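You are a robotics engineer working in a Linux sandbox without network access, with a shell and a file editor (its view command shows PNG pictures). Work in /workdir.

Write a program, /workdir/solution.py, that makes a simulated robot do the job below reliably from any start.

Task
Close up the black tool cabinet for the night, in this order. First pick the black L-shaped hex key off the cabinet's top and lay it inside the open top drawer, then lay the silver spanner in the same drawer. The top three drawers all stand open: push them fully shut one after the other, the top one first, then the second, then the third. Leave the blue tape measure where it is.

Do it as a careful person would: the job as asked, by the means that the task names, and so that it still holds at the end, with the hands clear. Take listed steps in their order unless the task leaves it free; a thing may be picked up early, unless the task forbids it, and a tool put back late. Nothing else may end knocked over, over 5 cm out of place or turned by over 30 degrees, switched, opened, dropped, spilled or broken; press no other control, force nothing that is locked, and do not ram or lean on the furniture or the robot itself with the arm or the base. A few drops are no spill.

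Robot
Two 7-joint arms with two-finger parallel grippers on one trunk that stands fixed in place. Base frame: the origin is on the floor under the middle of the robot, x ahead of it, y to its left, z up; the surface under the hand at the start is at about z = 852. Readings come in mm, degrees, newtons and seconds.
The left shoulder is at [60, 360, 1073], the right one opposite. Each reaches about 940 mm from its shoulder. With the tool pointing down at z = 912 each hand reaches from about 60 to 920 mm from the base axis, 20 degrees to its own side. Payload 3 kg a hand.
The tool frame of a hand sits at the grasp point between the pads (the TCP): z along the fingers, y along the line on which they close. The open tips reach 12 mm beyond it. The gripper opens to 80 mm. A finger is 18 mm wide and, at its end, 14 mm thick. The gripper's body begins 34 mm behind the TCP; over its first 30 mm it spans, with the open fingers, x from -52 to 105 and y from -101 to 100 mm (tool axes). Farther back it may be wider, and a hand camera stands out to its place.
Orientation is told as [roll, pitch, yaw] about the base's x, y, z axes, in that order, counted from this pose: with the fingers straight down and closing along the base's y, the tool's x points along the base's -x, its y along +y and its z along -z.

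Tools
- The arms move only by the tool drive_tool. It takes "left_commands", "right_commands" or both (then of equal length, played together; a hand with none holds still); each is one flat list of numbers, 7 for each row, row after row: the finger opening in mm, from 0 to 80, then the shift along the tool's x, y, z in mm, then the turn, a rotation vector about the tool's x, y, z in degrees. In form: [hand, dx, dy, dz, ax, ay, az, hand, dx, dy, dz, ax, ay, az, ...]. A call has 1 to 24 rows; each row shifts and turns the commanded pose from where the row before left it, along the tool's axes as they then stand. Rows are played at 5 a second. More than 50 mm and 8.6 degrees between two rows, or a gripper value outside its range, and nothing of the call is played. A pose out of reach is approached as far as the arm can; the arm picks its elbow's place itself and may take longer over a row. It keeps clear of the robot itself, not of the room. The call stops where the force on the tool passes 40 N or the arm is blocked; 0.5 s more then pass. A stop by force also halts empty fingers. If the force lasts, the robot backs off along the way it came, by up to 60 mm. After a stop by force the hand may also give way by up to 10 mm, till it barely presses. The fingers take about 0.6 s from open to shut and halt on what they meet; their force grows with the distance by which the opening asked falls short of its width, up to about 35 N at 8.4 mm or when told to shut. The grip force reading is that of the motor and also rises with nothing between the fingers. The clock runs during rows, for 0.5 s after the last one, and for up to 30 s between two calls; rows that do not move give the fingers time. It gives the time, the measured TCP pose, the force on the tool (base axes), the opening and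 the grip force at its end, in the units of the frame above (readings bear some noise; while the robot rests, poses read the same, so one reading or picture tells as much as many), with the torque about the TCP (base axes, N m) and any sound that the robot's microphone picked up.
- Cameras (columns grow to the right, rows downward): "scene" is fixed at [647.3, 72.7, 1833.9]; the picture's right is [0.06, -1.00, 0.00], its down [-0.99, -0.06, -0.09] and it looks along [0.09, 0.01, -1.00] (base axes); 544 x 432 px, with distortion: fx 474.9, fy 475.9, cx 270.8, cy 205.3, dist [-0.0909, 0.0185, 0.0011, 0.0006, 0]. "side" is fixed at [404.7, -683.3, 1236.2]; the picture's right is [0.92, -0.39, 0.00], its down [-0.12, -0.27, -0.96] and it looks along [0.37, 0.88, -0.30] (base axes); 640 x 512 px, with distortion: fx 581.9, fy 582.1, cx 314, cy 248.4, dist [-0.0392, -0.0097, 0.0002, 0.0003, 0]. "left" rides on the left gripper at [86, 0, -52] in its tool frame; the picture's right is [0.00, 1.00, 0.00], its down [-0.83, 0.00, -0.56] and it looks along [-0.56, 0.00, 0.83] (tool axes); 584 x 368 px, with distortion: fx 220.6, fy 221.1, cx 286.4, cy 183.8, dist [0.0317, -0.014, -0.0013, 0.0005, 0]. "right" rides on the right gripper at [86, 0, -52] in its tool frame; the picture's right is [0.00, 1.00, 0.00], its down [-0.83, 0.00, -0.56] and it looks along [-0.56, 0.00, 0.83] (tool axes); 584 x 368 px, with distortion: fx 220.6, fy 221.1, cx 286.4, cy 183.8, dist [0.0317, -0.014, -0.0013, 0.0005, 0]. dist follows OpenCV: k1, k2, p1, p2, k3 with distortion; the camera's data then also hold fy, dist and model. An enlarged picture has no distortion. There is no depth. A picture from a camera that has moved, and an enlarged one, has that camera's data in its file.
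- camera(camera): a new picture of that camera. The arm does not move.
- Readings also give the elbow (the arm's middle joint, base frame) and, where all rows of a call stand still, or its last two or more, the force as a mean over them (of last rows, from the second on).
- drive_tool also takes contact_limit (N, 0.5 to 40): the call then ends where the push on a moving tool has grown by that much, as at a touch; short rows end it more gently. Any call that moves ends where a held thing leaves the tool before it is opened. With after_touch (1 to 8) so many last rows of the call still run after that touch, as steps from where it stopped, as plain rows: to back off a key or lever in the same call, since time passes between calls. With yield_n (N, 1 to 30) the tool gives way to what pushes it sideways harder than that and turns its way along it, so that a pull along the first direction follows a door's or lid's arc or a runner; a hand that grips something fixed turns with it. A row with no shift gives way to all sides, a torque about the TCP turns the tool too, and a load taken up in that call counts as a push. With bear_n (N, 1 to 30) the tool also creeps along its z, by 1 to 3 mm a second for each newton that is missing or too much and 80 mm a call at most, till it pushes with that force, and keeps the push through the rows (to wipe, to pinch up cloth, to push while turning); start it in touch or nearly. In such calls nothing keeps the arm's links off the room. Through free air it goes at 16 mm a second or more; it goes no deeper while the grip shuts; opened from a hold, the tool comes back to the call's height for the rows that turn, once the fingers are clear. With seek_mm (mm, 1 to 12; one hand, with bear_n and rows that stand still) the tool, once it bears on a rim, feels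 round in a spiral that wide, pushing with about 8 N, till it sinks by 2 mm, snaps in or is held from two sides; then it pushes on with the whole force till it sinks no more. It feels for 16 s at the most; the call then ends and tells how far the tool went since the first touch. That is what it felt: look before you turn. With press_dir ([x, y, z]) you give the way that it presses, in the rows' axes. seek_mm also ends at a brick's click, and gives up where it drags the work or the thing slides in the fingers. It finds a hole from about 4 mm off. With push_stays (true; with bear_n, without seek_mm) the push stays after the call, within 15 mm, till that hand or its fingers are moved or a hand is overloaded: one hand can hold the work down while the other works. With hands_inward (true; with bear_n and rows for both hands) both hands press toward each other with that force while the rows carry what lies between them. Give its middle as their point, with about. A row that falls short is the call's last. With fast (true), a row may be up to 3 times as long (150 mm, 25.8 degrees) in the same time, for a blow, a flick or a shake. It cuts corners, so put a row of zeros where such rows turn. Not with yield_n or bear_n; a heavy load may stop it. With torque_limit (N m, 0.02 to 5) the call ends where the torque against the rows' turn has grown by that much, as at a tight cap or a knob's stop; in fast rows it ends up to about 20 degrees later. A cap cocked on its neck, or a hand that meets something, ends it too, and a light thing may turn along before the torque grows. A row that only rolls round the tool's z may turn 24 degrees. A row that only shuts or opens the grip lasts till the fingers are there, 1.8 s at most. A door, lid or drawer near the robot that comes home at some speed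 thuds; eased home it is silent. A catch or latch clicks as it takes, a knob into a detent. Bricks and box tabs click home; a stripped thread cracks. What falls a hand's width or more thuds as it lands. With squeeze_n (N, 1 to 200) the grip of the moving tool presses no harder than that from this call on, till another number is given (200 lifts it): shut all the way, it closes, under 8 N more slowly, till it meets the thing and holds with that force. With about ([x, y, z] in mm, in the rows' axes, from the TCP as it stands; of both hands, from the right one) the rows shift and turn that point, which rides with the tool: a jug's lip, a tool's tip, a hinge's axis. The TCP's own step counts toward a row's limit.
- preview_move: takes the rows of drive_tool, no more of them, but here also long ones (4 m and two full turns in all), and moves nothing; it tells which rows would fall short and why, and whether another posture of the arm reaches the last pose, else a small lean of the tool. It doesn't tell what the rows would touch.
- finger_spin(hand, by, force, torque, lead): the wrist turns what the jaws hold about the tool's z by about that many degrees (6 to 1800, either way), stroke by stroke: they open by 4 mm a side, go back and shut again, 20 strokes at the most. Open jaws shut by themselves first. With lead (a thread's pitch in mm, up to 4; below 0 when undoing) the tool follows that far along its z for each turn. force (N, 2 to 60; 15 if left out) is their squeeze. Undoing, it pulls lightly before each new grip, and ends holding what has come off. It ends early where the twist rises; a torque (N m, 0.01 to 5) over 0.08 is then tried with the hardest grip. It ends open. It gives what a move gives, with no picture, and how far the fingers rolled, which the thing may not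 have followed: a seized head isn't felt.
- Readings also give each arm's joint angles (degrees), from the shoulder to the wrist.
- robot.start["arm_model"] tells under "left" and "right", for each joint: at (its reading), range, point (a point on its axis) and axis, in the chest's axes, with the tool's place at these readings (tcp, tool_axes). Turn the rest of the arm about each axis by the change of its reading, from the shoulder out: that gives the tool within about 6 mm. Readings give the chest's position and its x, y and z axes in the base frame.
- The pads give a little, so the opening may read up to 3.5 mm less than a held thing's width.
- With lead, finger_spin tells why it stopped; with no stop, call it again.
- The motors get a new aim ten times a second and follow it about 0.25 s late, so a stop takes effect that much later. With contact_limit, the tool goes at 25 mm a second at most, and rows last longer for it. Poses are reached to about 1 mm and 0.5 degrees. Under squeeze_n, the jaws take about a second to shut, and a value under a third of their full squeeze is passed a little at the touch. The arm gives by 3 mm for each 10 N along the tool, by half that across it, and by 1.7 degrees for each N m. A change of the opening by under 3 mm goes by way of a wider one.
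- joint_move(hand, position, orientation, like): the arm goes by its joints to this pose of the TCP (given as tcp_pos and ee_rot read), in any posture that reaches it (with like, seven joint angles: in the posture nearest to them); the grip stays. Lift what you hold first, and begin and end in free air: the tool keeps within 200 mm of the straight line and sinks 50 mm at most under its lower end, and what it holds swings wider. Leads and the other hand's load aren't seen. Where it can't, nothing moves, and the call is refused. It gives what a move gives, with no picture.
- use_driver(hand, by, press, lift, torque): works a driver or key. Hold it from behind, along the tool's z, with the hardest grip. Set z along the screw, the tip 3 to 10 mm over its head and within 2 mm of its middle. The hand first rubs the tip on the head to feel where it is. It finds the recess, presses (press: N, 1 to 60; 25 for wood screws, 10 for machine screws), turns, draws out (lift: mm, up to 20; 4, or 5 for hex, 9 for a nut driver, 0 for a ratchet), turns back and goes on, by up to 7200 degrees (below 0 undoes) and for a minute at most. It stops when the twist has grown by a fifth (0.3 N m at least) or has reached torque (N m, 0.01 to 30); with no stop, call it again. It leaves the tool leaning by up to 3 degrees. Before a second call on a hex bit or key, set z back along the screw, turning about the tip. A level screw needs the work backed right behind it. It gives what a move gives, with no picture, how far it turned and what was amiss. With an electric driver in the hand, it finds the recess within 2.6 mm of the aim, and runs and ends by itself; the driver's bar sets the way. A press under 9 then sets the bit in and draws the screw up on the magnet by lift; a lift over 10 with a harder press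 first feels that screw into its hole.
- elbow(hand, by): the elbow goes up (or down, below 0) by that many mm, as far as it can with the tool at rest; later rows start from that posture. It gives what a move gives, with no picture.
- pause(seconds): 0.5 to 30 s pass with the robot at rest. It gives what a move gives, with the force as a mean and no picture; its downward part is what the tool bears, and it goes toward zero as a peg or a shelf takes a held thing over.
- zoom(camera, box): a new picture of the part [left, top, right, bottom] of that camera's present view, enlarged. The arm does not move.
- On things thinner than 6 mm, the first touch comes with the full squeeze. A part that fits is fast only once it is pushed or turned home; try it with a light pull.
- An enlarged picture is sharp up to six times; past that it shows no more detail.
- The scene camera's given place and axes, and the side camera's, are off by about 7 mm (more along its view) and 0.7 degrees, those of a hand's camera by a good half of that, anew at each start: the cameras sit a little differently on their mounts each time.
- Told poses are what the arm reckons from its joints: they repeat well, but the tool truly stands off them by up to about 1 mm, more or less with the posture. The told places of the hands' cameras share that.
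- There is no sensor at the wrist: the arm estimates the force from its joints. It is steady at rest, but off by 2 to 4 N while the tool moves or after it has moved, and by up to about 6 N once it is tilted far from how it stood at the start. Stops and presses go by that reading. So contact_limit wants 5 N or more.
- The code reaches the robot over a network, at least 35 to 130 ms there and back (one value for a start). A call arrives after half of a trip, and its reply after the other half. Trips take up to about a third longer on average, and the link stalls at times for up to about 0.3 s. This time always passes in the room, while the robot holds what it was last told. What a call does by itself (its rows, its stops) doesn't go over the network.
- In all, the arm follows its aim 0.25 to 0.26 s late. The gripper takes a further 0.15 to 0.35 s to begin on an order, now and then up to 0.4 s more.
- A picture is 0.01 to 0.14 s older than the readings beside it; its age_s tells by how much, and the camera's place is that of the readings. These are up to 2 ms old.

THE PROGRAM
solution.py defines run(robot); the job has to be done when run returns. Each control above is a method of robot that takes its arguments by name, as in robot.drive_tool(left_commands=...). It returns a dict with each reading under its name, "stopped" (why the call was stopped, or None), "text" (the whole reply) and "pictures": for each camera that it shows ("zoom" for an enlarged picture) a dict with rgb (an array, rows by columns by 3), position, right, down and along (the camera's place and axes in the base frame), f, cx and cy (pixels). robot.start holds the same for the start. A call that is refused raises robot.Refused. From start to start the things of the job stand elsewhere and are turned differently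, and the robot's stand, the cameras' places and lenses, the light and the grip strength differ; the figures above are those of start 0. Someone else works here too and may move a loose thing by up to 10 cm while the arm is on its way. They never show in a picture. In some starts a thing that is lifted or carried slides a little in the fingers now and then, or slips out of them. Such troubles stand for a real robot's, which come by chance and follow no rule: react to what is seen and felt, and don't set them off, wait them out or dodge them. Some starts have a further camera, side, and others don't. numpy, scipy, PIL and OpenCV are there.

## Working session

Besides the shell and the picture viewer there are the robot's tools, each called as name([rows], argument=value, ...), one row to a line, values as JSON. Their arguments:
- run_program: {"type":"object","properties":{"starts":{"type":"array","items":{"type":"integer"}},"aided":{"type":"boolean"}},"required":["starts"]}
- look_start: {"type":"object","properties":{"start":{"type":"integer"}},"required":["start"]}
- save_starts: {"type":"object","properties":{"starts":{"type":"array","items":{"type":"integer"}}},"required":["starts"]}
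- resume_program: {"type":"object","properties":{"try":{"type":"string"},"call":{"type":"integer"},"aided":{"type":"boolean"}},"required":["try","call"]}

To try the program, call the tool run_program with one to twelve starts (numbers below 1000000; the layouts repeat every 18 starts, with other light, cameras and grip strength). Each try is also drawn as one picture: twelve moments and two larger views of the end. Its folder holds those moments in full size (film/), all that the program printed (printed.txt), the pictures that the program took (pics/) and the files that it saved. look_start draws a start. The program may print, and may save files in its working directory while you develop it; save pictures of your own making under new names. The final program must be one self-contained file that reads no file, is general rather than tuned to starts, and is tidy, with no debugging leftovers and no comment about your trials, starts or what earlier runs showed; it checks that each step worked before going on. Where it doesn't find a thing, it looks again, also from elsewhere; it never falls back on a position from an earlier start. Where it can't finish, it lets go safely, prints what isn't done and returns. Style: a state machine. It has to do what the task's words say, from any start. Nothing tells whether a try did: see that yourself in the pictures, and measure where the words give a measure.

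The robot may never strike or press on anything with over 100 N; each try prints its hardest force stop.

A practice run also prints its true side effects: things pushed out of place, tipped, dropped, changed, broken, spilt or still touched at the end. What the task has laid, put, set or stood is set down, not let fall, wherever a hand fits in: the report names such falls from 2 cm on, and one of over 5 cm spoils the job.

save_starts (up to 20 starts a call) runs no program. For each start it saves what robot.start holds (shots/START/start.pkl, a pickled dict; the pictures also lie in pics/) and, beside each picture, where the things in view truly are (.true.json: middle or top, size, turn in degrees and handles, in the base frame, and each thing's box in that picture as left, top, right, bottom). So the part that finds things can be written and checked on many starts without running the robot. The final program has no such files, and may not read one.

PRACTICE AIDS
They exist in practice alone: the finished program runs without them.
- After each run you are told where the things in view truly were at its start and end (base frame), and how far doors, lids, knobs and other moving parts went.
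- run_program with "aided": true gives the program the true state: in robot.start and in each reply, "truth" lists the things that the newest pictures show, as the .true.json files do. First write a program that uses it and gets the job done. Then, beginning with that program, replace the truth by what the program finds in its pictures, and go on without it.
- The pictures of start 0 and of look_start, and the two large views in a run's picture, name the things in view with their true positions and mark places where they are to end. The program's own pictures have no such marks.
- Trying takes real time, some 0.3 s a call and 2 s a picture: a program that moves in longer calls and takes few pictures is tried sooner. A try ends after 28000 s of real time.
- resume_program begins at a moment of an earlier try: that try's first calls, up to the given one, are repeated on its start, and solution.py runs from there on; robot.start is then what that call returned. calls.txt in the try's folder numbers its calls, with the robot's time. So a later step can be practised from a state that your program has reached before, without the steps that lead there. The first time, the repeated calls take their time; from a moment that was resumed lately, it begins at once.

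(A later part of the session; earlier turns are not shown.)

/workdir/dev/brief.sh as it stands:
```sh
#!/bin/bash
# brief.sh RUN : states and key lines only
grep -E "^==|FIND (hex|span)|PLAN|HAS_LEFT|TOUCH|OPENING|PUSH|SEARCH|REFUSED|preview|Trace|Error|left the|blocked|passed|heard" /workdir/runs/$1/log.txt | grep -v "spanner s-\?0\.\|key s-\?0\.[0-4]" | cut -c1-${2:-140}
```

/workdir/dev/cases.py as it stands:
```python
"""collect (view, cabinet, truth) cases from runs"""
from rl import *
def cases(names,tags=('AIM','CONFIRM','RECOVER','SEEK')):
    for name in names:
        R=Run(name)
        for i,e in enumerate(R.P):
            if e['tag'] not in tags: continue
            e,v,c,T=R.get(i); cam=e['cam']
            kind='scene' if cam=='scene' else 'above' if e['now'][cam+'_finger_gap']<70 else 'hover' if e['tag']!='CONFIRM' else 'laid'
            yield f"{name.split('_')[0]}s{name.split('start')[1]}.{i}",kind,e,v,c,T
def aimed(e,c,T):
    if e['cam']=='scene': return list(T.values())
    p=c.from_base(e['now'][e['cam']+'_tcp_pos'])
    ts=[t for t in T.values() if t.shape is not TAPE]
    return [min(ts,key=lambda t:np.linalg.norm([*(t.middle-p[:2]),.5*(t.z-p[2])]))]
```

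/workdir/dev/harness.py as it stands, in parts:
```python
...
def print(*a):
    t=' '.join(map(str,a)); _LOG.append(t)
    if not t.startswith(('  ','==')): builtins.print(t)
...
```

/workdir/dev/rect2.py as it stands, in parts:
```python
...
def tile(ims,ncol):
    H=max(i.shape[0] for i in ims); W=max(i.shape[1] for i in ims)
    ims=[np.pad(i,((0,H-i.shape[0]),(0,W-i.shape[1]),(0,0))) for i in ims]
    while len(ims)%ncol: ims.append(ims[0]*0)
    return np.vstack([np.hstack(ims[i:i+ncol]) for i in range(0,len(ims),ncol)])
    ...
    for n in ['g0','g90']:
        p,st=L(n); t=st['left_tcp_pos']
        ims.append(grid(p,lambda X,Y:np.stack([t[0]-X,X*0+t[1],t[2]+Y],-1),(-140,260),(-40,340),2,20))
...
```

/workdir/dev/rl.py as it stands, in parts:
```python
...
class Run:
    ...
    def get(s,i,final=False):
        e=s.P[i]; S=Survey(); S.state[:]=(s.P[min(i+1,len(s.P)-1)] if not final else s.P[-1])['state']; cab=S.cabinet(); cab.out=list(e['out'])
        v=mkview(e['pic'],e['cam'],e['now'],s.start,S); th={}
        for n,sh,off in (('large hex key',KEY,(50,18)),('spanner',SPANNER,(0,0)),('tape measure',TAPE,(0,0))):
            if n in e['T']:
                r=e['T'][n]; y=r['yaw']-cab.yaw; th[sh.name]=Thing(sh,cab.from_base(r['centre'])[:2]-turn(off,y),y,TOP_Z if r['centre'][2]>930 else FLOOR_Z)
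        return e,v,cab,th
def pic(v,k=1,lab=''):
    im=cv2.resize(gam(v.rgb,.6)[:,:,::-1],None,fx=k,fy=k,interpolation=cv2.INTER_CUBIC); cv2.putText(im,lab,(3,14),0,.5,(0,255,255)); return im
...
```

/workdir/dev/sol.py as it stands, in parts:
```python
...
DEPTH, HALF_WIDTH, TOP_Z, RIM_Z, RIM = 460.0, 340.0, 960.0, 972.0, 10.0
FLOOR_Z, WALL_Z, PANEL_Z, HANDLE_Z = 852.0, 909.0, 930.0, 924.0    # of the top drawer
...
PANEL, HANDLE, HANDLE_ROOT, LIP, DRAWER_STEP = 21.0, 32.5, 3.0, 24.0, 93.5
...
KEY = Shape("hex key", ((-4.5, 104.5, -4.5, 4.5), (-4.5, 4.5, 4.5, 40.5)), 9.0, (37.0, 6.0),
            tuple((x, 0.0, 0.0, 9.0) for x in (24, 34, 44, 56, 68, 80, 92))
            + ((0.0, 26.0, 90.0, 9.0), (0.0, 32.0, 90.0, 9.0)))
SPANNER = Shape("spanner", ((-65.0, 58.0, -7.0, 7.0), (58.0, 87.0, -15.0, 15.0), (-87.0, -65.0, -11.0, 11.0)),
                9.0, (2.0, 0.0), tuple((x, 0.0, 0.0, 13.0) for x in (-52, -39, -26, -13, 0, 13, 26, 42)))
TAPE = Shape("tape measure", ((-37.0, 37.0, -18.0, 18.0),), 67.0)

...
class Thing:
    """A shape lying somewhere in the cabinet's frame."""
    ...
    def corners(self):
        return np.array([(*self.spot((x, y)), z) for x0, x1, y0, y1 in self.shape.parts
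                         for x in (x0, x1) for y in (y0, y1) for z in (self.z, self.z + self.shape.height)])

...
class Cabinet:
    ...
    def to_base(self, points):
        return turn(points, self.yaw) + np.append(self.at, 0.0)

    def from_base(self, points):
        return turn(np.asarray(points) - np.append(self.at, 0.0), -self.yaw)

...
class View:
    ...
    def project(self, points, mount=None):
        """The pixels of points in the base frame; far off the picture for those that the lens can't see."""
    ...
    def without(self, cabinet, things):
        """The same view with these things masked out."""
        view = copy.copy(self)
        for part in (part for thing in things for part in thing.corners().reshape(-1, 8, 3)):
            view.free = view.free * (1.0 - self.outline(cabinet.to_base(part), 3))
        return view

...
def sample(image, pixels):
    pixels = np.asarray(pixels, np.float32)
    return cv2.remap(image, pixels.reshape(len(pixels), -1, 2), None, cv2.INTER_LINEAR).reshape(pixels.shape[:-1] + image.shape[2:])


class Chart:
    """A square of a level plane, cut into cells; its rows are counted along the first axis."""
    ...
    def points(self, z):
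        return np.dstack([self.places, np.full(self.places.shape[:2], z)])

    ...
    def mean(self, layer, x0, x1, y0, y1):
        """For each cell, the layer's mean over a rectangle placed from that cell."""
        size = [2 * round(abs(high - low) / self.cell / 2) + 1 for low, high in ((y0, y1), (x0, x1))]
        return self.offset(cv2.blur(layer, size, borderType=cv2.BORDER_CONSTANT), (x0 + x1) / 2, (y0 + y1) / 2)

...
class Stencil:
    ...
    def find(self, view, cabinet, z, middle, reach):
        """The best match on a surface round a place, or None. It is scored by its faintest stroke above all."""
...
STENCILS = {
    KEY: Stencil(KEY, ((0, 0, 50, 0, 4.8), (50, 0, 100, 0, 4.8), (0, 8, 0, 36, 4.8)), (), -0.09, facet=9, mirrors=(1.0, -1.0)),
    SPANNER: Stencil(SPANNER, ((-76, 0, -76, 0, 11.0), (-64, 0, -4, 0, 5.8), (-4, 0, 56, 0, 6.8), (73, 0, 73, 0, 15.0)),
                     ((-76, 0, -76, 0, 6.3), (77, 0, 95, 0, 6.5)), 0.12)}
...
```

```bash
cd /workdir/dev; for s in 6 9 11; do echo "--- $s"; ./brief.sh 008_start$s | awk '/== SHUT/{exit} {print}' | grep -v "^== \(CARRY\|LAY\|PINCH\|CONF\|LOC\|SURV\)"; done; grep -h SEARCH ../runs/008*/log.txt | tr '\n' ' '
```

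```text
--- 6
  SEARCH 5.6
  SEARCH 5.6
  OPENING 0 210.0
== SEEK t21 call15
  FIND spanner s4.3 [174 -82] 327 z960 err[-0.1 -0.7] -0.2
  FIND hex key s2.9 [144 79] 159 z960 err[-0.3 0.7] 0.4
== APPROACH t30 call21
  PLAN pick left [112 90 972 -21 0] sw15.0 open35.0 cost10 -> [-71 -40 864 -12 0] n3 0.6s
== AIM t37 call25
  FIND hex key s3.4 [142 81] 160 z960 err[2.2 0.0] 0.6
  PLAN pick left [110 93 972 -20 0] sw15.0 open35.0 cost10 -> [-71 -40 864 -12 0] n3 0.6s
  HAS_LEFT True hex key s3.4 [142 81] 160 z960 err[87.0 -53.0] 0.6
== AIM t49 call34
  FIND hex key s4.2 [201 6] 160 z960 err[5.0 -3.6] 0.5
  PLAN pick left [169 18 972 -20 0] sw15.0 open35.0 cost9 -> [-71 -40 864 -12 0] n3 0.7s
== APPROACH t49 call35
  PLAN pick left [169 18 972 -20 0] sw15.0 open35.0 cost9 -> [-71 -40 864 -12 0] n3 0.7s
== AIM t54 call37
  FIND spanner s3.1 [176 -80] 328 z960 err[1.3 0.7] 1.2
  FIND hex key s4.0 [202 2] 160 z960 err[2.7 -0.1] 0.9
  PLAN pick left [170 14 972 -20 0] sw15.0 open35.0 cost9 -> [-71 -40 864 -12 0] n3 0.7s
  HAS_LEFT False hex key s4.0 [202 2] 160 z960 err[2.7 -0.1] 0.9
  TOUCH -0.2 F[0.7 -1.6 0.8]
  TOUCH 1.1 F[-1.1 -1.0 1.0]
  FIND hex key s3.9 [-36 -47] 169 z852 err[0.9 -0.3] 0.6
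== APPROACH t96 call64
  PLAN pick left [176 -80 972 -32 0] sw15.0 open39.0 cost18 -> [-91 -160 864 -36 0] n3 1.1s
== AIM t105 call69
  FIND spanner s3.6 [174 -81] 327 z960 err[0.2 -0.3] 0.4
  PLAN pick left [174 -81 972 -33 0] sw15.0 open39.0 cost18 -> [-91 -160 864 -36 0] n3 0.5s
  HAS_LEFT False spanner s3.6 [174 -81] 327 z960 err[0.2 -0.3] 0.4
  TOUCH -0.3 F[0.9 -0.4 0.6]
  TOUCH 2.6 F[0.1 0.1 0.8]
  FIND spanner s3.6 [-92 -161] 323 z852 err[-0.5 -1.9] -1.6
  FIND hex key s3.2 [-36 -50] 170 z852 err[0.3 3.7] 1.7
--- 9
  SEARCH 6.1
  SEARCH 6.2
  OPENING 0 228.0
== SEEK t21 call16
  FIND spanner s3.6 [214 -201] 305 z960 err[-1.8 -0.2] -0.6
  FIND hex key s3.2 [220 254] 267 z960 err[-2.7 -0.4] -0.3
== APPROACH t29 call23
  PLAN pick left [246 252 975 -183 25] sw0.0 open35.0 cost53 -> [-98 40 867 -186 25] n3 0.3s
== AIM t42 call31
  FIND hex key s2.6 [223 254] 268 z960 err[-0.6 3.6] 0.9
  PLAN pick left [249 253 975 -182 30] sw0.0 open35.0 cost56 -> [-92 40 867 -180 30] n3 0.1s
  HAS_LEFT False hex key s2.6 [223 254] 268 z960 err[-0.6 3.6] 0.9
  TOUCH 0.4 F[-1.3 -0.7 1.4]
  TOUCH 1.1 F[-1.4 -0.0 0.4]
  FIND hex key s2.5 [-118 42] 271 z852 err[0.4 2.2] 0.9
== APPROACH t84 call59
  PLAN SLIDE right [216 -201 984 170 30] sw0.0 open0.0 cost21 -> [131 -209 984 170 30] n1 1.8s
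== AIM t106 call74
  FIND spanner s4.5 [214 -198] 305 z960 err[-1.4 -0.6] -0.6
  PLAN SLIDE right [216 -199 984 170 30] sw0.0 open0.0 cost21 -> [131 -209 984 170 30] n1 1.4s
== SLIDE t114 call79
  TOUCH -3.2 F[-0.0 1.4 3.4]
== AIM t131 call88
== SEEK t131 call89
  FIND spanner s3.8 [128 -209] 303 z960 err[-0.2 -0.6] -0.2
== APPROACH t141 call97
  PLAN pick right [128 -209 972 -57 0] sw0.0 open39.0 cost18 -> [-98 -200 864 -42 0] n3 0.4s
== AIM t151 call103
  FIND spanner s3.6 [129 -208] 303 z960 err[-0.2 0.1] 0.1
  PLAN pick right [129 -208 972 -57 0] sw0.0 open39.0 cost18 -> [-97 -200 864 -42 0] n3 0.4s
  HAS_LEFT False spanner s3.6 [129 -208] 303 z960 err[-0.2 0.1] 0.1
  TOUCH 0.2 F[1.7 -0.2 0.2]
  TOUCH 1.1 F[1.5 2.1 -1.2]
  FIND spanner s3.5 [-99 -200] 317 z852 err[-0.2 -1.1] -0.7
--- 11
  SEARCH 3.7
  SEARCH 4.2
  OPENING 0 220.0
== SEEK t25 call17
  FIND spanner s3.6 [136 17] 266 z960 err[-8.0 -1.2] 0.2
  FIND hex key s2.8 [158 137] 118 z960 err[6.1 -1.5] 0.4
== APPROACH t34 call24
  PLAN pick left [137 176 973 -62 -5] sw0.0 open35.0 cost13 -> [-68 160 865 -18 -5] n3 0.9s
== AIM t47 call30
  FIND spanner s2.8 [135 9] 264 z960 err[5.9 -1.8] -1.9
  FIND hex key s4.1 [157 142] 118 z960 err[5.2 0.4] 0.3
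  PLAN pick left [136 180 973 -62 -5] sw0.0 open35.0 cost14 -> [-68 160 865 -18 -5] n3 0.5s
  HAS_LEFT True hex key s4.1 [157 142] 118 z960 err[48.5 60.7] 3.3
== AIM t60 call39
  FIND spanner s2.9 [135 10] 85 z960 err[1.7 -2.0] 178.4
  FIND hex key s2.1 [228 126] 115 z960 err[3.8 1.6] 0.1
  PLAN pick left [193 198 974 -65 -20] sw0.0 open35.0 cost57 -> [-81 120 866 -42 -20] n3 0.1s
== APPROACH t60 call40
  PLAN pick left [193 198 974 -65 -20] sw0.0 open35.0 cost57 -> [-81 120 866 -42 -20] n3 0.1s
== AIM t63 call42
  FIND spanner s3.1 [134 7] 264 z960 err[8.3 -2.8] -1.8
  FIND hex key s3.1 [233 129] 117 z960 err[4.4 -3.6] 1.4
  PLAN SLIDE left [215 168 984 -198 30] sw0.0 open0.0 cost25 -> [114 183 984 -198 30] n1 1.3s
== APPROACH t63 call43
  PLAN SLIDE left [215 168 984 -198 30] sw0.0 open0.0 cost25 -> [114 183 984 -198 30] n1 1.3s
== AIM t76 call49
  FIND spanner s3.2 [137 10] 86 z960 err[1.5 -0.4] -179.9
  FIND hex key s2.7 [231 124] 116 z960 err[0.3 -0.7] 0.3
  PLAN SLIDE left [214 163 984 -199 30] sw0.0 open0.0 cost26 -> [114 183 984 -199 30] n1 1.6s
== SLIDE t85 call54
  TOUCH 1.2 F[1.8 0.5 1.1]
== AIM t102 call63
  FIND spanner s3.3 [136 13] 265 z960 err[3.0 -0.9] -1.3
  FIND hex key s2.3 [132 146] 118 z960 err[-0.9 -0.1] -0.2
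== APPROACH t102 call64
  PLAN pick left [116 176 972 -62 0] sw0.0 open35.0 cost10 -> [-71 160 864 -12 0] n3 1.0s
== AIM t113 call70
  FIND spanner s2.9 [135 11] 84 z960 err[1.5 -2.2] 177.8
  FIND hex key s3.4 [129 149] 118 z960 err[3.5 0.6] 0.2
  PLAN pick left [113 179 972 -62 0] sw0.0 open35.0 cost9 -> [-71 160 864 -12 0] n3 0.5s
  HAS_LEFT False hex key s3.4 [129 149] 118 z960 err[3.5 0.6] 0.2
  TOUCH 1.1 F[-0.2 0.3 1.9]
  TOUCH 2.2 F[-0.3 -0.4 3.0]
  FIND hex key s3.0 [-34 152] 168 z852 err[-0.0 1.3] 0.4
== APPROACH t153 call96
  PLAN SLIDE left [137 7 983 -51 -20] sw0.0 open0.0 cost18 -> [73 30 983 -51 -20] n1 1.4s
== AIM t163 call101
  FIND spanner s4.7 [137 14] 265 z960 err[2.2 0.2] -0.9
  PLAN SLIDE left [140 11 983 -50 -20] sw0.0 open0.0 cost18 -> [73 34 983 -50 -20] n1 1.3s
== SLIDE t170 call106
  TOUCH -2.3 F[0.9 0.4 2.5]
== AIM t187 call115
  FIND spanner s4.4 [73 36] 271 z960 err[1.9 0.6] -1.3
== APPROACH t187 call116
  PLAN pick left [73 36 972 -89 0] sw0.0 open39.0 cost18 -> [-97 40 864 -42 0] n3 1.0s
== AIM t192 call119
  FIND spanner s3.9 [72 36] 271 z960 err[1.8 -0.6] -0.8
  PLAN pick left [72 36 972 -89 0] sw0.0 open39.0 cost18 -> [-97 40 864 -42 0] n3 0.3s
  HAS_LEFT False spanner s3.9 [72 36] 271 z960 err[1.8 -0.6] -0.8
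  TOUCH 1.2 F[0.1 -0.4 1.4]
  TOUCH 2.3 F[0.7 1.0 2.2]
  FIND spanner s3.2 [-99 41] 318 z852 err[-0.0 -1.9] -1.5
  FIND hex key s1.4 [-108 163] 350 z852 err[1.0 -7.6] -177.0
  SEARCH 5.7   SEARCH 5.9   SEARCH 3.7   SEARCH 4.2   SEARCH 5.6   SEARCH 5.6   SEARCH 5.0   SEARCH 5.3   SEARCH 5.4   SEARCH 5.5   SEARCH 6.1   SEARCH 6.2 
```

```bash
cd /workdir/dev; grep -n "stopped" ../runs/008_start7/log.txt | grep -v CONTACT | cut -c1-250; grep -n -i "force" ../runs/008_start7/calls.txt | head -5; sed -n 150,160p ../runs/008_start7/calls.txt | cut -c1-200; cat > t4.py <<'EOF'
from cases import *
R=Run('008_start7'); ims=[pic(R.get(i)[1],1.4,f'{i}') for i in (10,11)]
e,v,c,T=R.get(11)
for k,col in enumerate(((0,0,255),(0,255,0),(255,0,0))):
    for out in (0,100):
        P=v.project(c.to_base(np.array([(-out,b,HANDLE_Z+4-k*DRAWER_STEP) for b in (-280,280)])))*1.4
        for p in P: cv2.circle(ims[1],tuple(np.round(p).astype(int)),2,col,-1)
R=Run('008_start9'); ims+=[pic(R.get(7)[1],1.3,'s9.7')]
cv2.imwrite('m1.png',tile(ims,2))
EOF
python3 t4.py; grep -A6 "== AIM t131" ../runs/008_start9/log.txt
```

```text
135:  #114 t180 l 22 p[-48.4 -0.3 821.2 0.4 -45.3] F[-2 3 -1] g0.0 q[60 65 -11 73 3 -2 12]  stopped in row 16 (left hand): the force on the tool passed its limit at 40 N  ['heard: click']
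150 231.3 s joint_move
151 232.6 s joint_move
152 234.2 s joint_move
153 235.2 s pause
154 235.3 s preview_move
155 240.9 s drive_tool
156 245.3 s drive_tool
157 246.3 s pause
158 248.1 s drive_tool
159 249.2 s pause
160 250.5 s joint_move
== AIM t131 call88
  #89 pic7 camera right
  CAB [0.8 0.9 -0.2 0.4] doubt [1.2 1.2 0.2 1.7] [4, 22] [-0.4 2.8 -2.9 0.2 0.0 -0.2]
  FIND None
  FIND None
== SEEK t131 call89
  #90 t133 r J p[23.9 -255.4 1088.0 135.9 25.1] F[0 1 -0] g79.4 q[20 11 -6 107 -26 51 -108] dq[1 -0 -1 0 -0 -0 0]  
```

View /workdir/dev/m1.png

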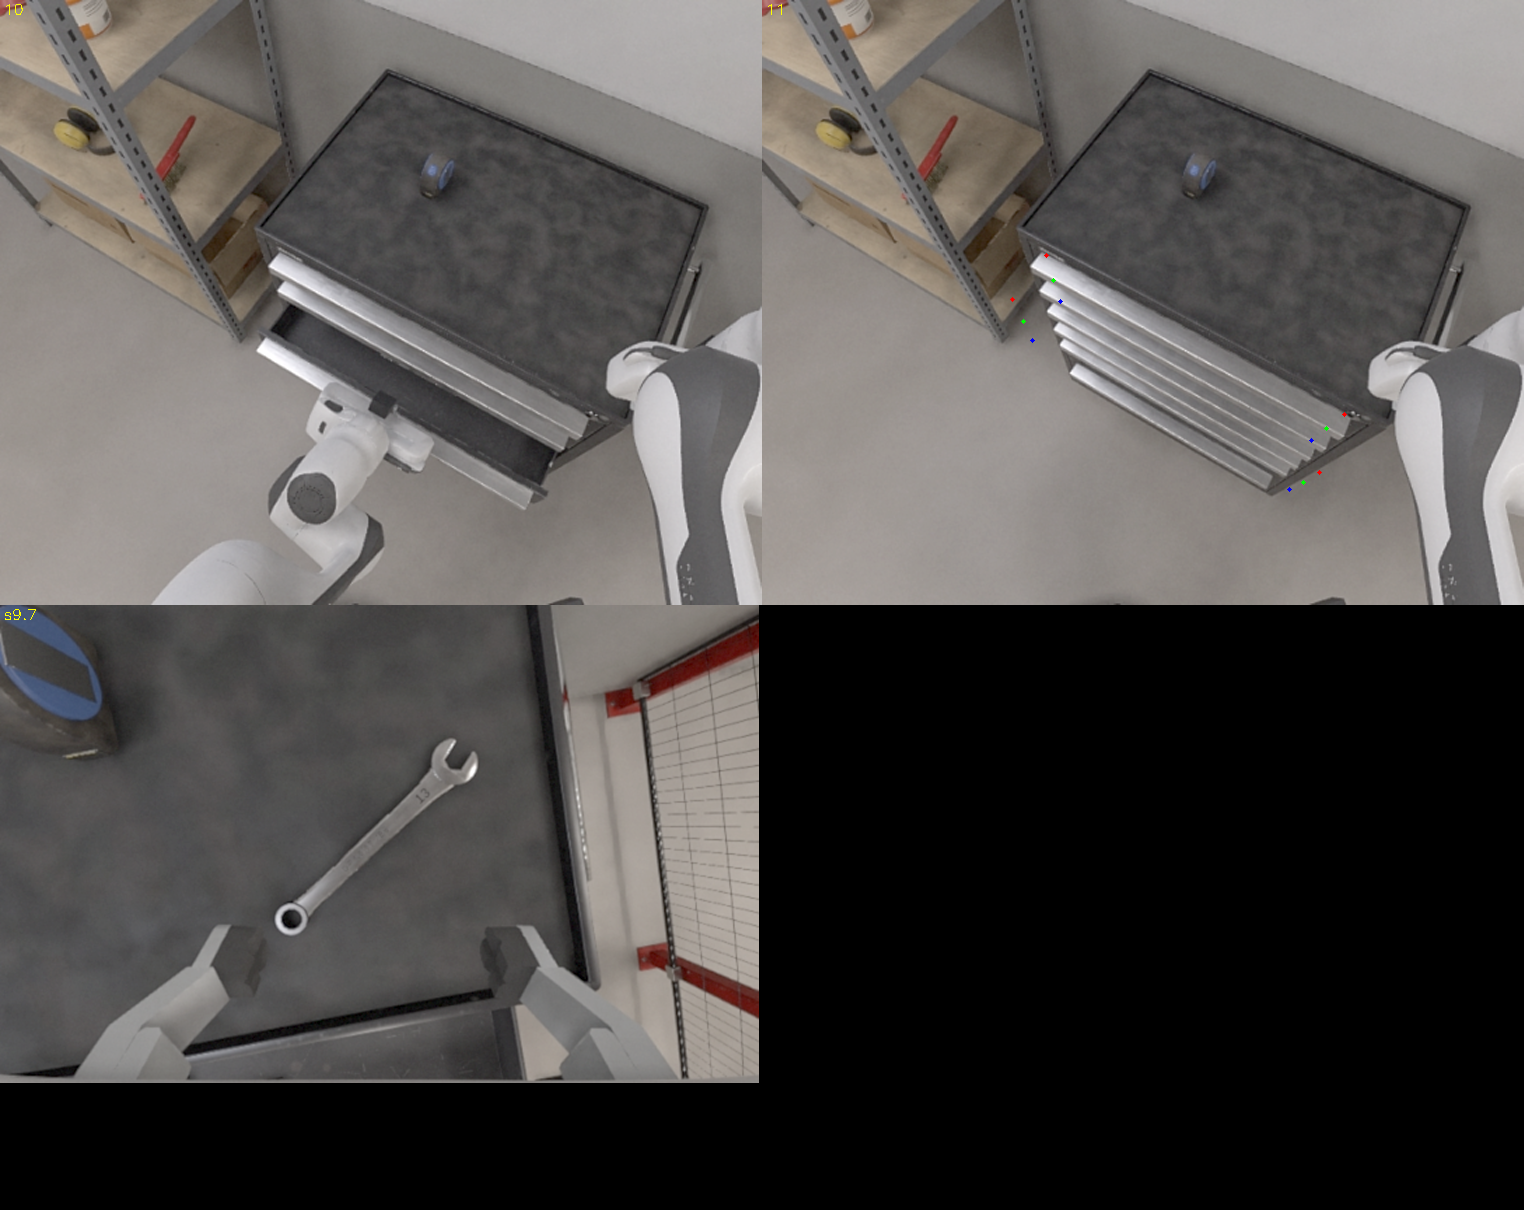

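```bash
cd /workdir/dev; sed -n 128,140p ../runs/008_start7/log.txt | cut -c1-200; cat > t4.py <<'EOF'
from cases import *
e,v,c,T=Run('008_start9').get(7)
th=[Thing({'hex key':KEY,'spanner':SPANNER,'tape measure':TAPE}[n],*x) for n,x in e['things'].items()]
print(th); w=v.without(c,[t for t in th if t.shape is TAPE]); print(v.free.mean(),w.free.mean())
print(STENCILS[SPANNER].find(v,c,TOP_Z,T['spanner'].middle,200.))
print(v.project(c.to_base([t for t in th if t.shape is TAPE][0].corners())))
print(c.from_base(v.position),c.from_base(Run('008_start9').P[7]['now']['left_tcp_pos']))
import glob
for d in sorted(glob.glob('/workdir/runs/00[78]*')):
  R=Run(d)
  for i,e in enumerate(R.P):
    if e['tag'] not in('SHUT','INSPECT','LOCATE'): continue
    e,view,cabinet,T=R.get(i)
    top=sample(view.grey,view.project(cabinet.to_base(Chart((230,0),200,10).points(TOP_Z))))+8
    for index in ([0,1,2] if e['tag']=='INSPECT' else [0] if e['tag']=='LOCATE' else [1 if e['out'][1] else 2]):
        eye, z = cabinet.from_base(view.position), HANDLE_Z + 4.0 - index * DRAWER_STEP
        overhangs = [(0.0, RIM_Z)] + [(-HANDLE, HANDLE_Z - upper * DRAWER_STEP - down) for upper in range(index) for down in (0.0, LIP)]
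        covered = max(0.0, *((eye[0] - a) * (eye[2] - z) / (eye[2] - height) - eye[0] for a, height in overhangs))
        outs = np.arange(covered + 12.0, covered+120.0,6)
        pixels = view.project(cabinet.to_base(np.stack(np.broadcast_arrays(-outs[:, None], np.arange(-280.0, 281.0, 5.0), z), axis=-1)))
        light = np.ma.median(np.ma.array(sample(view.grey, pixels) + 8.0, mask=sample(view.free, pixels) < 0.99), axis=1).filled(0)
        if e['tag']!='INSPECT' or index==2: print(d[-7:],e['tag'][:3],index,f'{covered:.0f}',' '.join(f'{x*10:.0f}' for x in light/np.median(top)))
EOF
python3 t4.py
```

```text
== SHUT t168 call107
  #108 pic9 camera scene
  OPENING 1 99.27957316649275
  PUSH left (-35.0, -45.0) cost12 sw0.0 [-47.3 0.0 820.6 0.0 -45.0]
  #109 t169 l J p[-175.9 -0.3 917.5 -0.2 -35.0] F[-2 1 -0] g0.0 q[61 32 -10 111 -7 2 16] dq[-0 -0 -0 -0 -1 0 1]  
  #110 t170 l J p[-176.1 0.1 823.7 -0.2 -34.9] F[-2 2 0] g0.0 q[62 44 -10 108 2 -6 10] dq[0 -0 -0 0 -0 0 0]  
  #113 t176 l 9 p[-68.5 0.4 820.1 -0.1 -44.5] F[-7 1 -2] g0.0 q[59 61 -10 80 2 -5 11]   
  #114 t180 l 22 p[-48.4 -0.3 821.2 0.4 -45.3] F[-2 3 -1] g0.0 q[60 65 -11 73 3 -2 12]  stopped in row 16 (left hand): the force on the tool passed its limit at 40 N  ['heard: click']
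  #116 t183 l 6 p[-118.4 -0.5 821.8 0.4 -45.3] F[-1 1 -1] g0.0 q[64 55 -13 96 3 -14 12]   
== SHUT t184 call117
  #118 pic10 camera scene
  OPENING 2 101.52663372220889
  PUSH left (-25.0, -45.0) cost16 sw0.0 [-47.3 0.0 727.1 0.0 -45.0]
[Thing(shape=Shape(name='tape measure', parts=((-37.0, 37.0, -18.0, 18.0),), height=67.0, balance=(0.0, 0.0), holds=()), at=array([249.5, -40.5]), yaw=np.float64(180.0), z=960.0, mirror=1.0, score=0.0), Thing(shape=Shape(name='spanner', parts=((-65.0, 58.0, -7.0, 7.0), (58.0, 87.0, -15.0, 15.0), (-87.0, -65.0, -11.0, 11.0)), height=9.0, balance=(2.0, 0.0), holds=((-52, 0.0, 0.0, 13.0), (-39, 0.0, 0.0, 13.0), (-26, 0.0, 0.0, 13.0), (-13, 0.0, 0.0, 13.0), (0, 0.0, 0.0, 13.0), (13, 0.0, 0.0, 13.0), (26, 0.0, 0.0, 13.0), (42, 0.0, 0.0, 13.0))), at=array([ 129.42256474, -206.96414275]), yaw=np.float64(304.4165797547985), z=960.0, mirror=1.0, score=0.0), Thing(shape=Shape(name='hex key', parts=((-4.5, 104.5, -4.5, 4.5), (-4.5, 4.5, 4.5, 40.5)), height=9.0, balance=(37.0, 6.0), holds=((24, 0.0, 0.0, 9.0), (34, 0.0, 0.0, 9.0), (44, 0.0, 0.0, 9.0), (56, 0.0, 0.0, 9.0), (68, 0.0, 0.0, 9.0), (80, 0.0, 0.0, 9.0), (92, 0.0, 0.0, 9.0), (0.0, 26.0, 90.0, 9.0), (0.0, 32.0, 90.0, 9.0))), at=array([-118.03066194,   42.30860543]), yaw=np.float64(271.13150848170056), z=852.0, mirror=1.0, score=0.0)]
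0.12671699 0.12671699
None
[[ 32.73086437  32.58758058]
 [-92.35278467 -33.80959851]
 [ 74.21558329  23.84640079]
 [-29.0382005  -46.13653463]
 [ 54.63673946 122.08187295]
 [-58.05785236 100.09342571]
 [ 96.28520388 114.42918066]
 [ -3.82017139  86.17039381]]
[ 141.90206318 -208.71057192 1152.        ] [-326.6747789   527.77217267 1202.8       ]
_start0 LOC 0 0 9 10 10 10 10 10 10 10 10 10 10 10 10 10 10 10 10 10
_start0 SHU 1 30 10 9 9 9 8 7 5 9 9 12 32 31 31 33 33 26 26 26
_start0 SHU 2 30 8 8 8 8 7 6 4 8 9 13 29 27 27 27 27 32 22 22
_start0 INS 2 30 28 23 23 23 23 23 23 23 24 23 24 23 24 24 24 24 24 24
_start1 LOC 0 0 10 10 10 10 10 10 11 11 11 11 11 11 11 11 11 11 11 11
_start1 SHU 1 20 9 10 10 11 10 9 9 8 7 11 9 25 35 31 30 30 29 27
_start1 SHU 2 22 9 9 9 9 9 9 9 8 7 10 11 29 31 30 32 37 46 25
_start1 INS 2 22 28 26 31 25 30 24 25 28 22 22 23 23 24 24 24 24 24 24
_start2 LOC 0 0 11 11 11 12 12 12 12 12 12 12 12 12 12 12 12 12 13 12
_start2 SHU 1 27 12 12 11 10 10 9 8 8 13 12 31 34 33 35 34 38 23 23 23
_start2 SHU 2 27 10 10 10 10 9 8 8 8 13 14 37 45 49 53 55 50 27 27
_start2 INS 2 27 38 31 33 22 22 23 23 23 23 23 23 23 23 23 24 24 24 24
_start3 LOC 0 0 11 12 12 12 12 12 12 12 12 12 12 12 12 13 13 13 13 12
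_start3 SHU 1 28 13 13 12 10 9 9 9 7 11 10 24 27 27 27 27 30 24 22
_start3 SHU 2 28 10 11 11 10 10 9 8 7 12 10 23 28 27 27 26 31 24 22 22
_start3 INS 2 28 38 35 34 23 22 23 23 23 23 23 23 23 24 24 24 24 24 24 24
_start4 LOC 0 0 12 12 12 12 12 12 12 13 13 13 13 13 13 13 13 13 14 14
_start4 SHU 1 26 12 13 13 11 10 10 9 8 11 13 17 32 32 31 31 31 32 24 24
_start5 LOC 0 0 10 11 10 11 11 11 11 11 11 11 11 11 11 11 11 11 11 11
_start5 SHU 1 31 10 9 9 8 7 6 4 10 9 12 27 26 26 27 26 29 24 25
start10 LOC 0 0 9 10 10 10 10 10 10 11 10 11 11 11 11 11 11 11 11 11
start10 SHU 1 21 9 10 10 10 10 9 9 8 7 11 10 26 34 32 30 30 30 27
start10 SHU 2 22 9 9 9 10 10 9 9 8 7 10 9 27 29 28 27 26 27 21
start10 INS 2 22 28 25 29 26 28 25 26 28 23 23 24 24 24 25 25 25 25 25
start11 LOC 0 0 10 10 11 10 11 11 11 11 11 11 11 11 11 11 11 11 11 11
start11 SHU 1 29 11 10 9 9 8 7 5 9 10 13 36 31 32 38 38 45 27 27
start11 SHU 2 29 9 9 9 9 8 7 5 9 9 13 32 29 29 29 31 38 25 26
start11 INS 2 29 26 23 22 23 23 23 23 23 23 23 24 24 24 24 24 24 24 24
_start6 LOC 0 0 9 9 9 9 9 9 9 10 10 10 10 10 10 10 10 10 10 10
_start6 SHU 1 21 9 9 9 9 9 8 7 7 6 11 9 24 36 31 30 30 29 27
_start6 SHU 2 22 8 8 8 8 8 8 7 7 6 10 9 27 31 31 29 29 30 24
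_start6 INS 2 22 26 23 31 24 27 24 25 26 22 22 23 23 23 23 23 23 23 23
_start7 LOC 0 0 8 8 9 9 9 10 10 10 10 10 10 10 10 10 11 11 11 11
_start7 SHU 1 9 7 7 8 9 9 10 10 10 9 8 9 10 10 28 29 28 27 27
_start7 SHU 2 12 7 7 8 8 9 9 9 9 9 8 10 10 13 30 29 28 26 26
_start7 INS 2 12 22 32 24 22 22 24 29 22 22 29 22 11 22 22 24 25 26 14
_start7 SHU 2 12 22 32 25 22 22 24 29 21 22 29 22 11 22 22 24 25 26 14
_start7 INS 2 12 22 32 24 22 22 24 29 21 23 30 22 11 22 22 24 25 26 14
_start7 SHU 2 12 22 32 24 22 22 24 29 21 22 29 22 11 22 22 24 25 26 14
_start7 INS 2 12 22 32 25 22 22 24 29 22 22 30 22 11 22 22 24 25 26 14
_start7 SHU 2 12 22 32 25 21 22 24 29 21 22 30 22 11 22 22 24 25 26 14
_start8 LOC 0 0 9 10 10 10 10 10 10 10 10 10 10 10 10 10 10 10 10 10
_start8 SHU 1 26 12 12 11 10 9 8 8 6 13 9 23 27 26 25 26 26 25 24 24
_start8 SHU 2 27 10 10 10 10 9 8 7 6 12 12 34 38 39 40 41 50 24 24 24
_start8 INS 2 27 32 30 28 22 23 23 23 23 23 23 23 23 23 23 23 23 23 23 22
_start9 LOC 0 0 10 10 10 10 10 10 10 11 11 11 11 11 11 11 11 11 11 11
_start9 SHU 1 25 9 9 10 9 9 8 8 7 11 10 15 29 36 34 33 32 32 26
_start9 SHU 2 25 9 9 9 9 9 8 7 6 11 9 17 30 28 27 26 26 25 23
_start9 INS 2 25 25 25 29 25 27 22 23 23 23 24 24 24 24 24 24 24 25 25
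```

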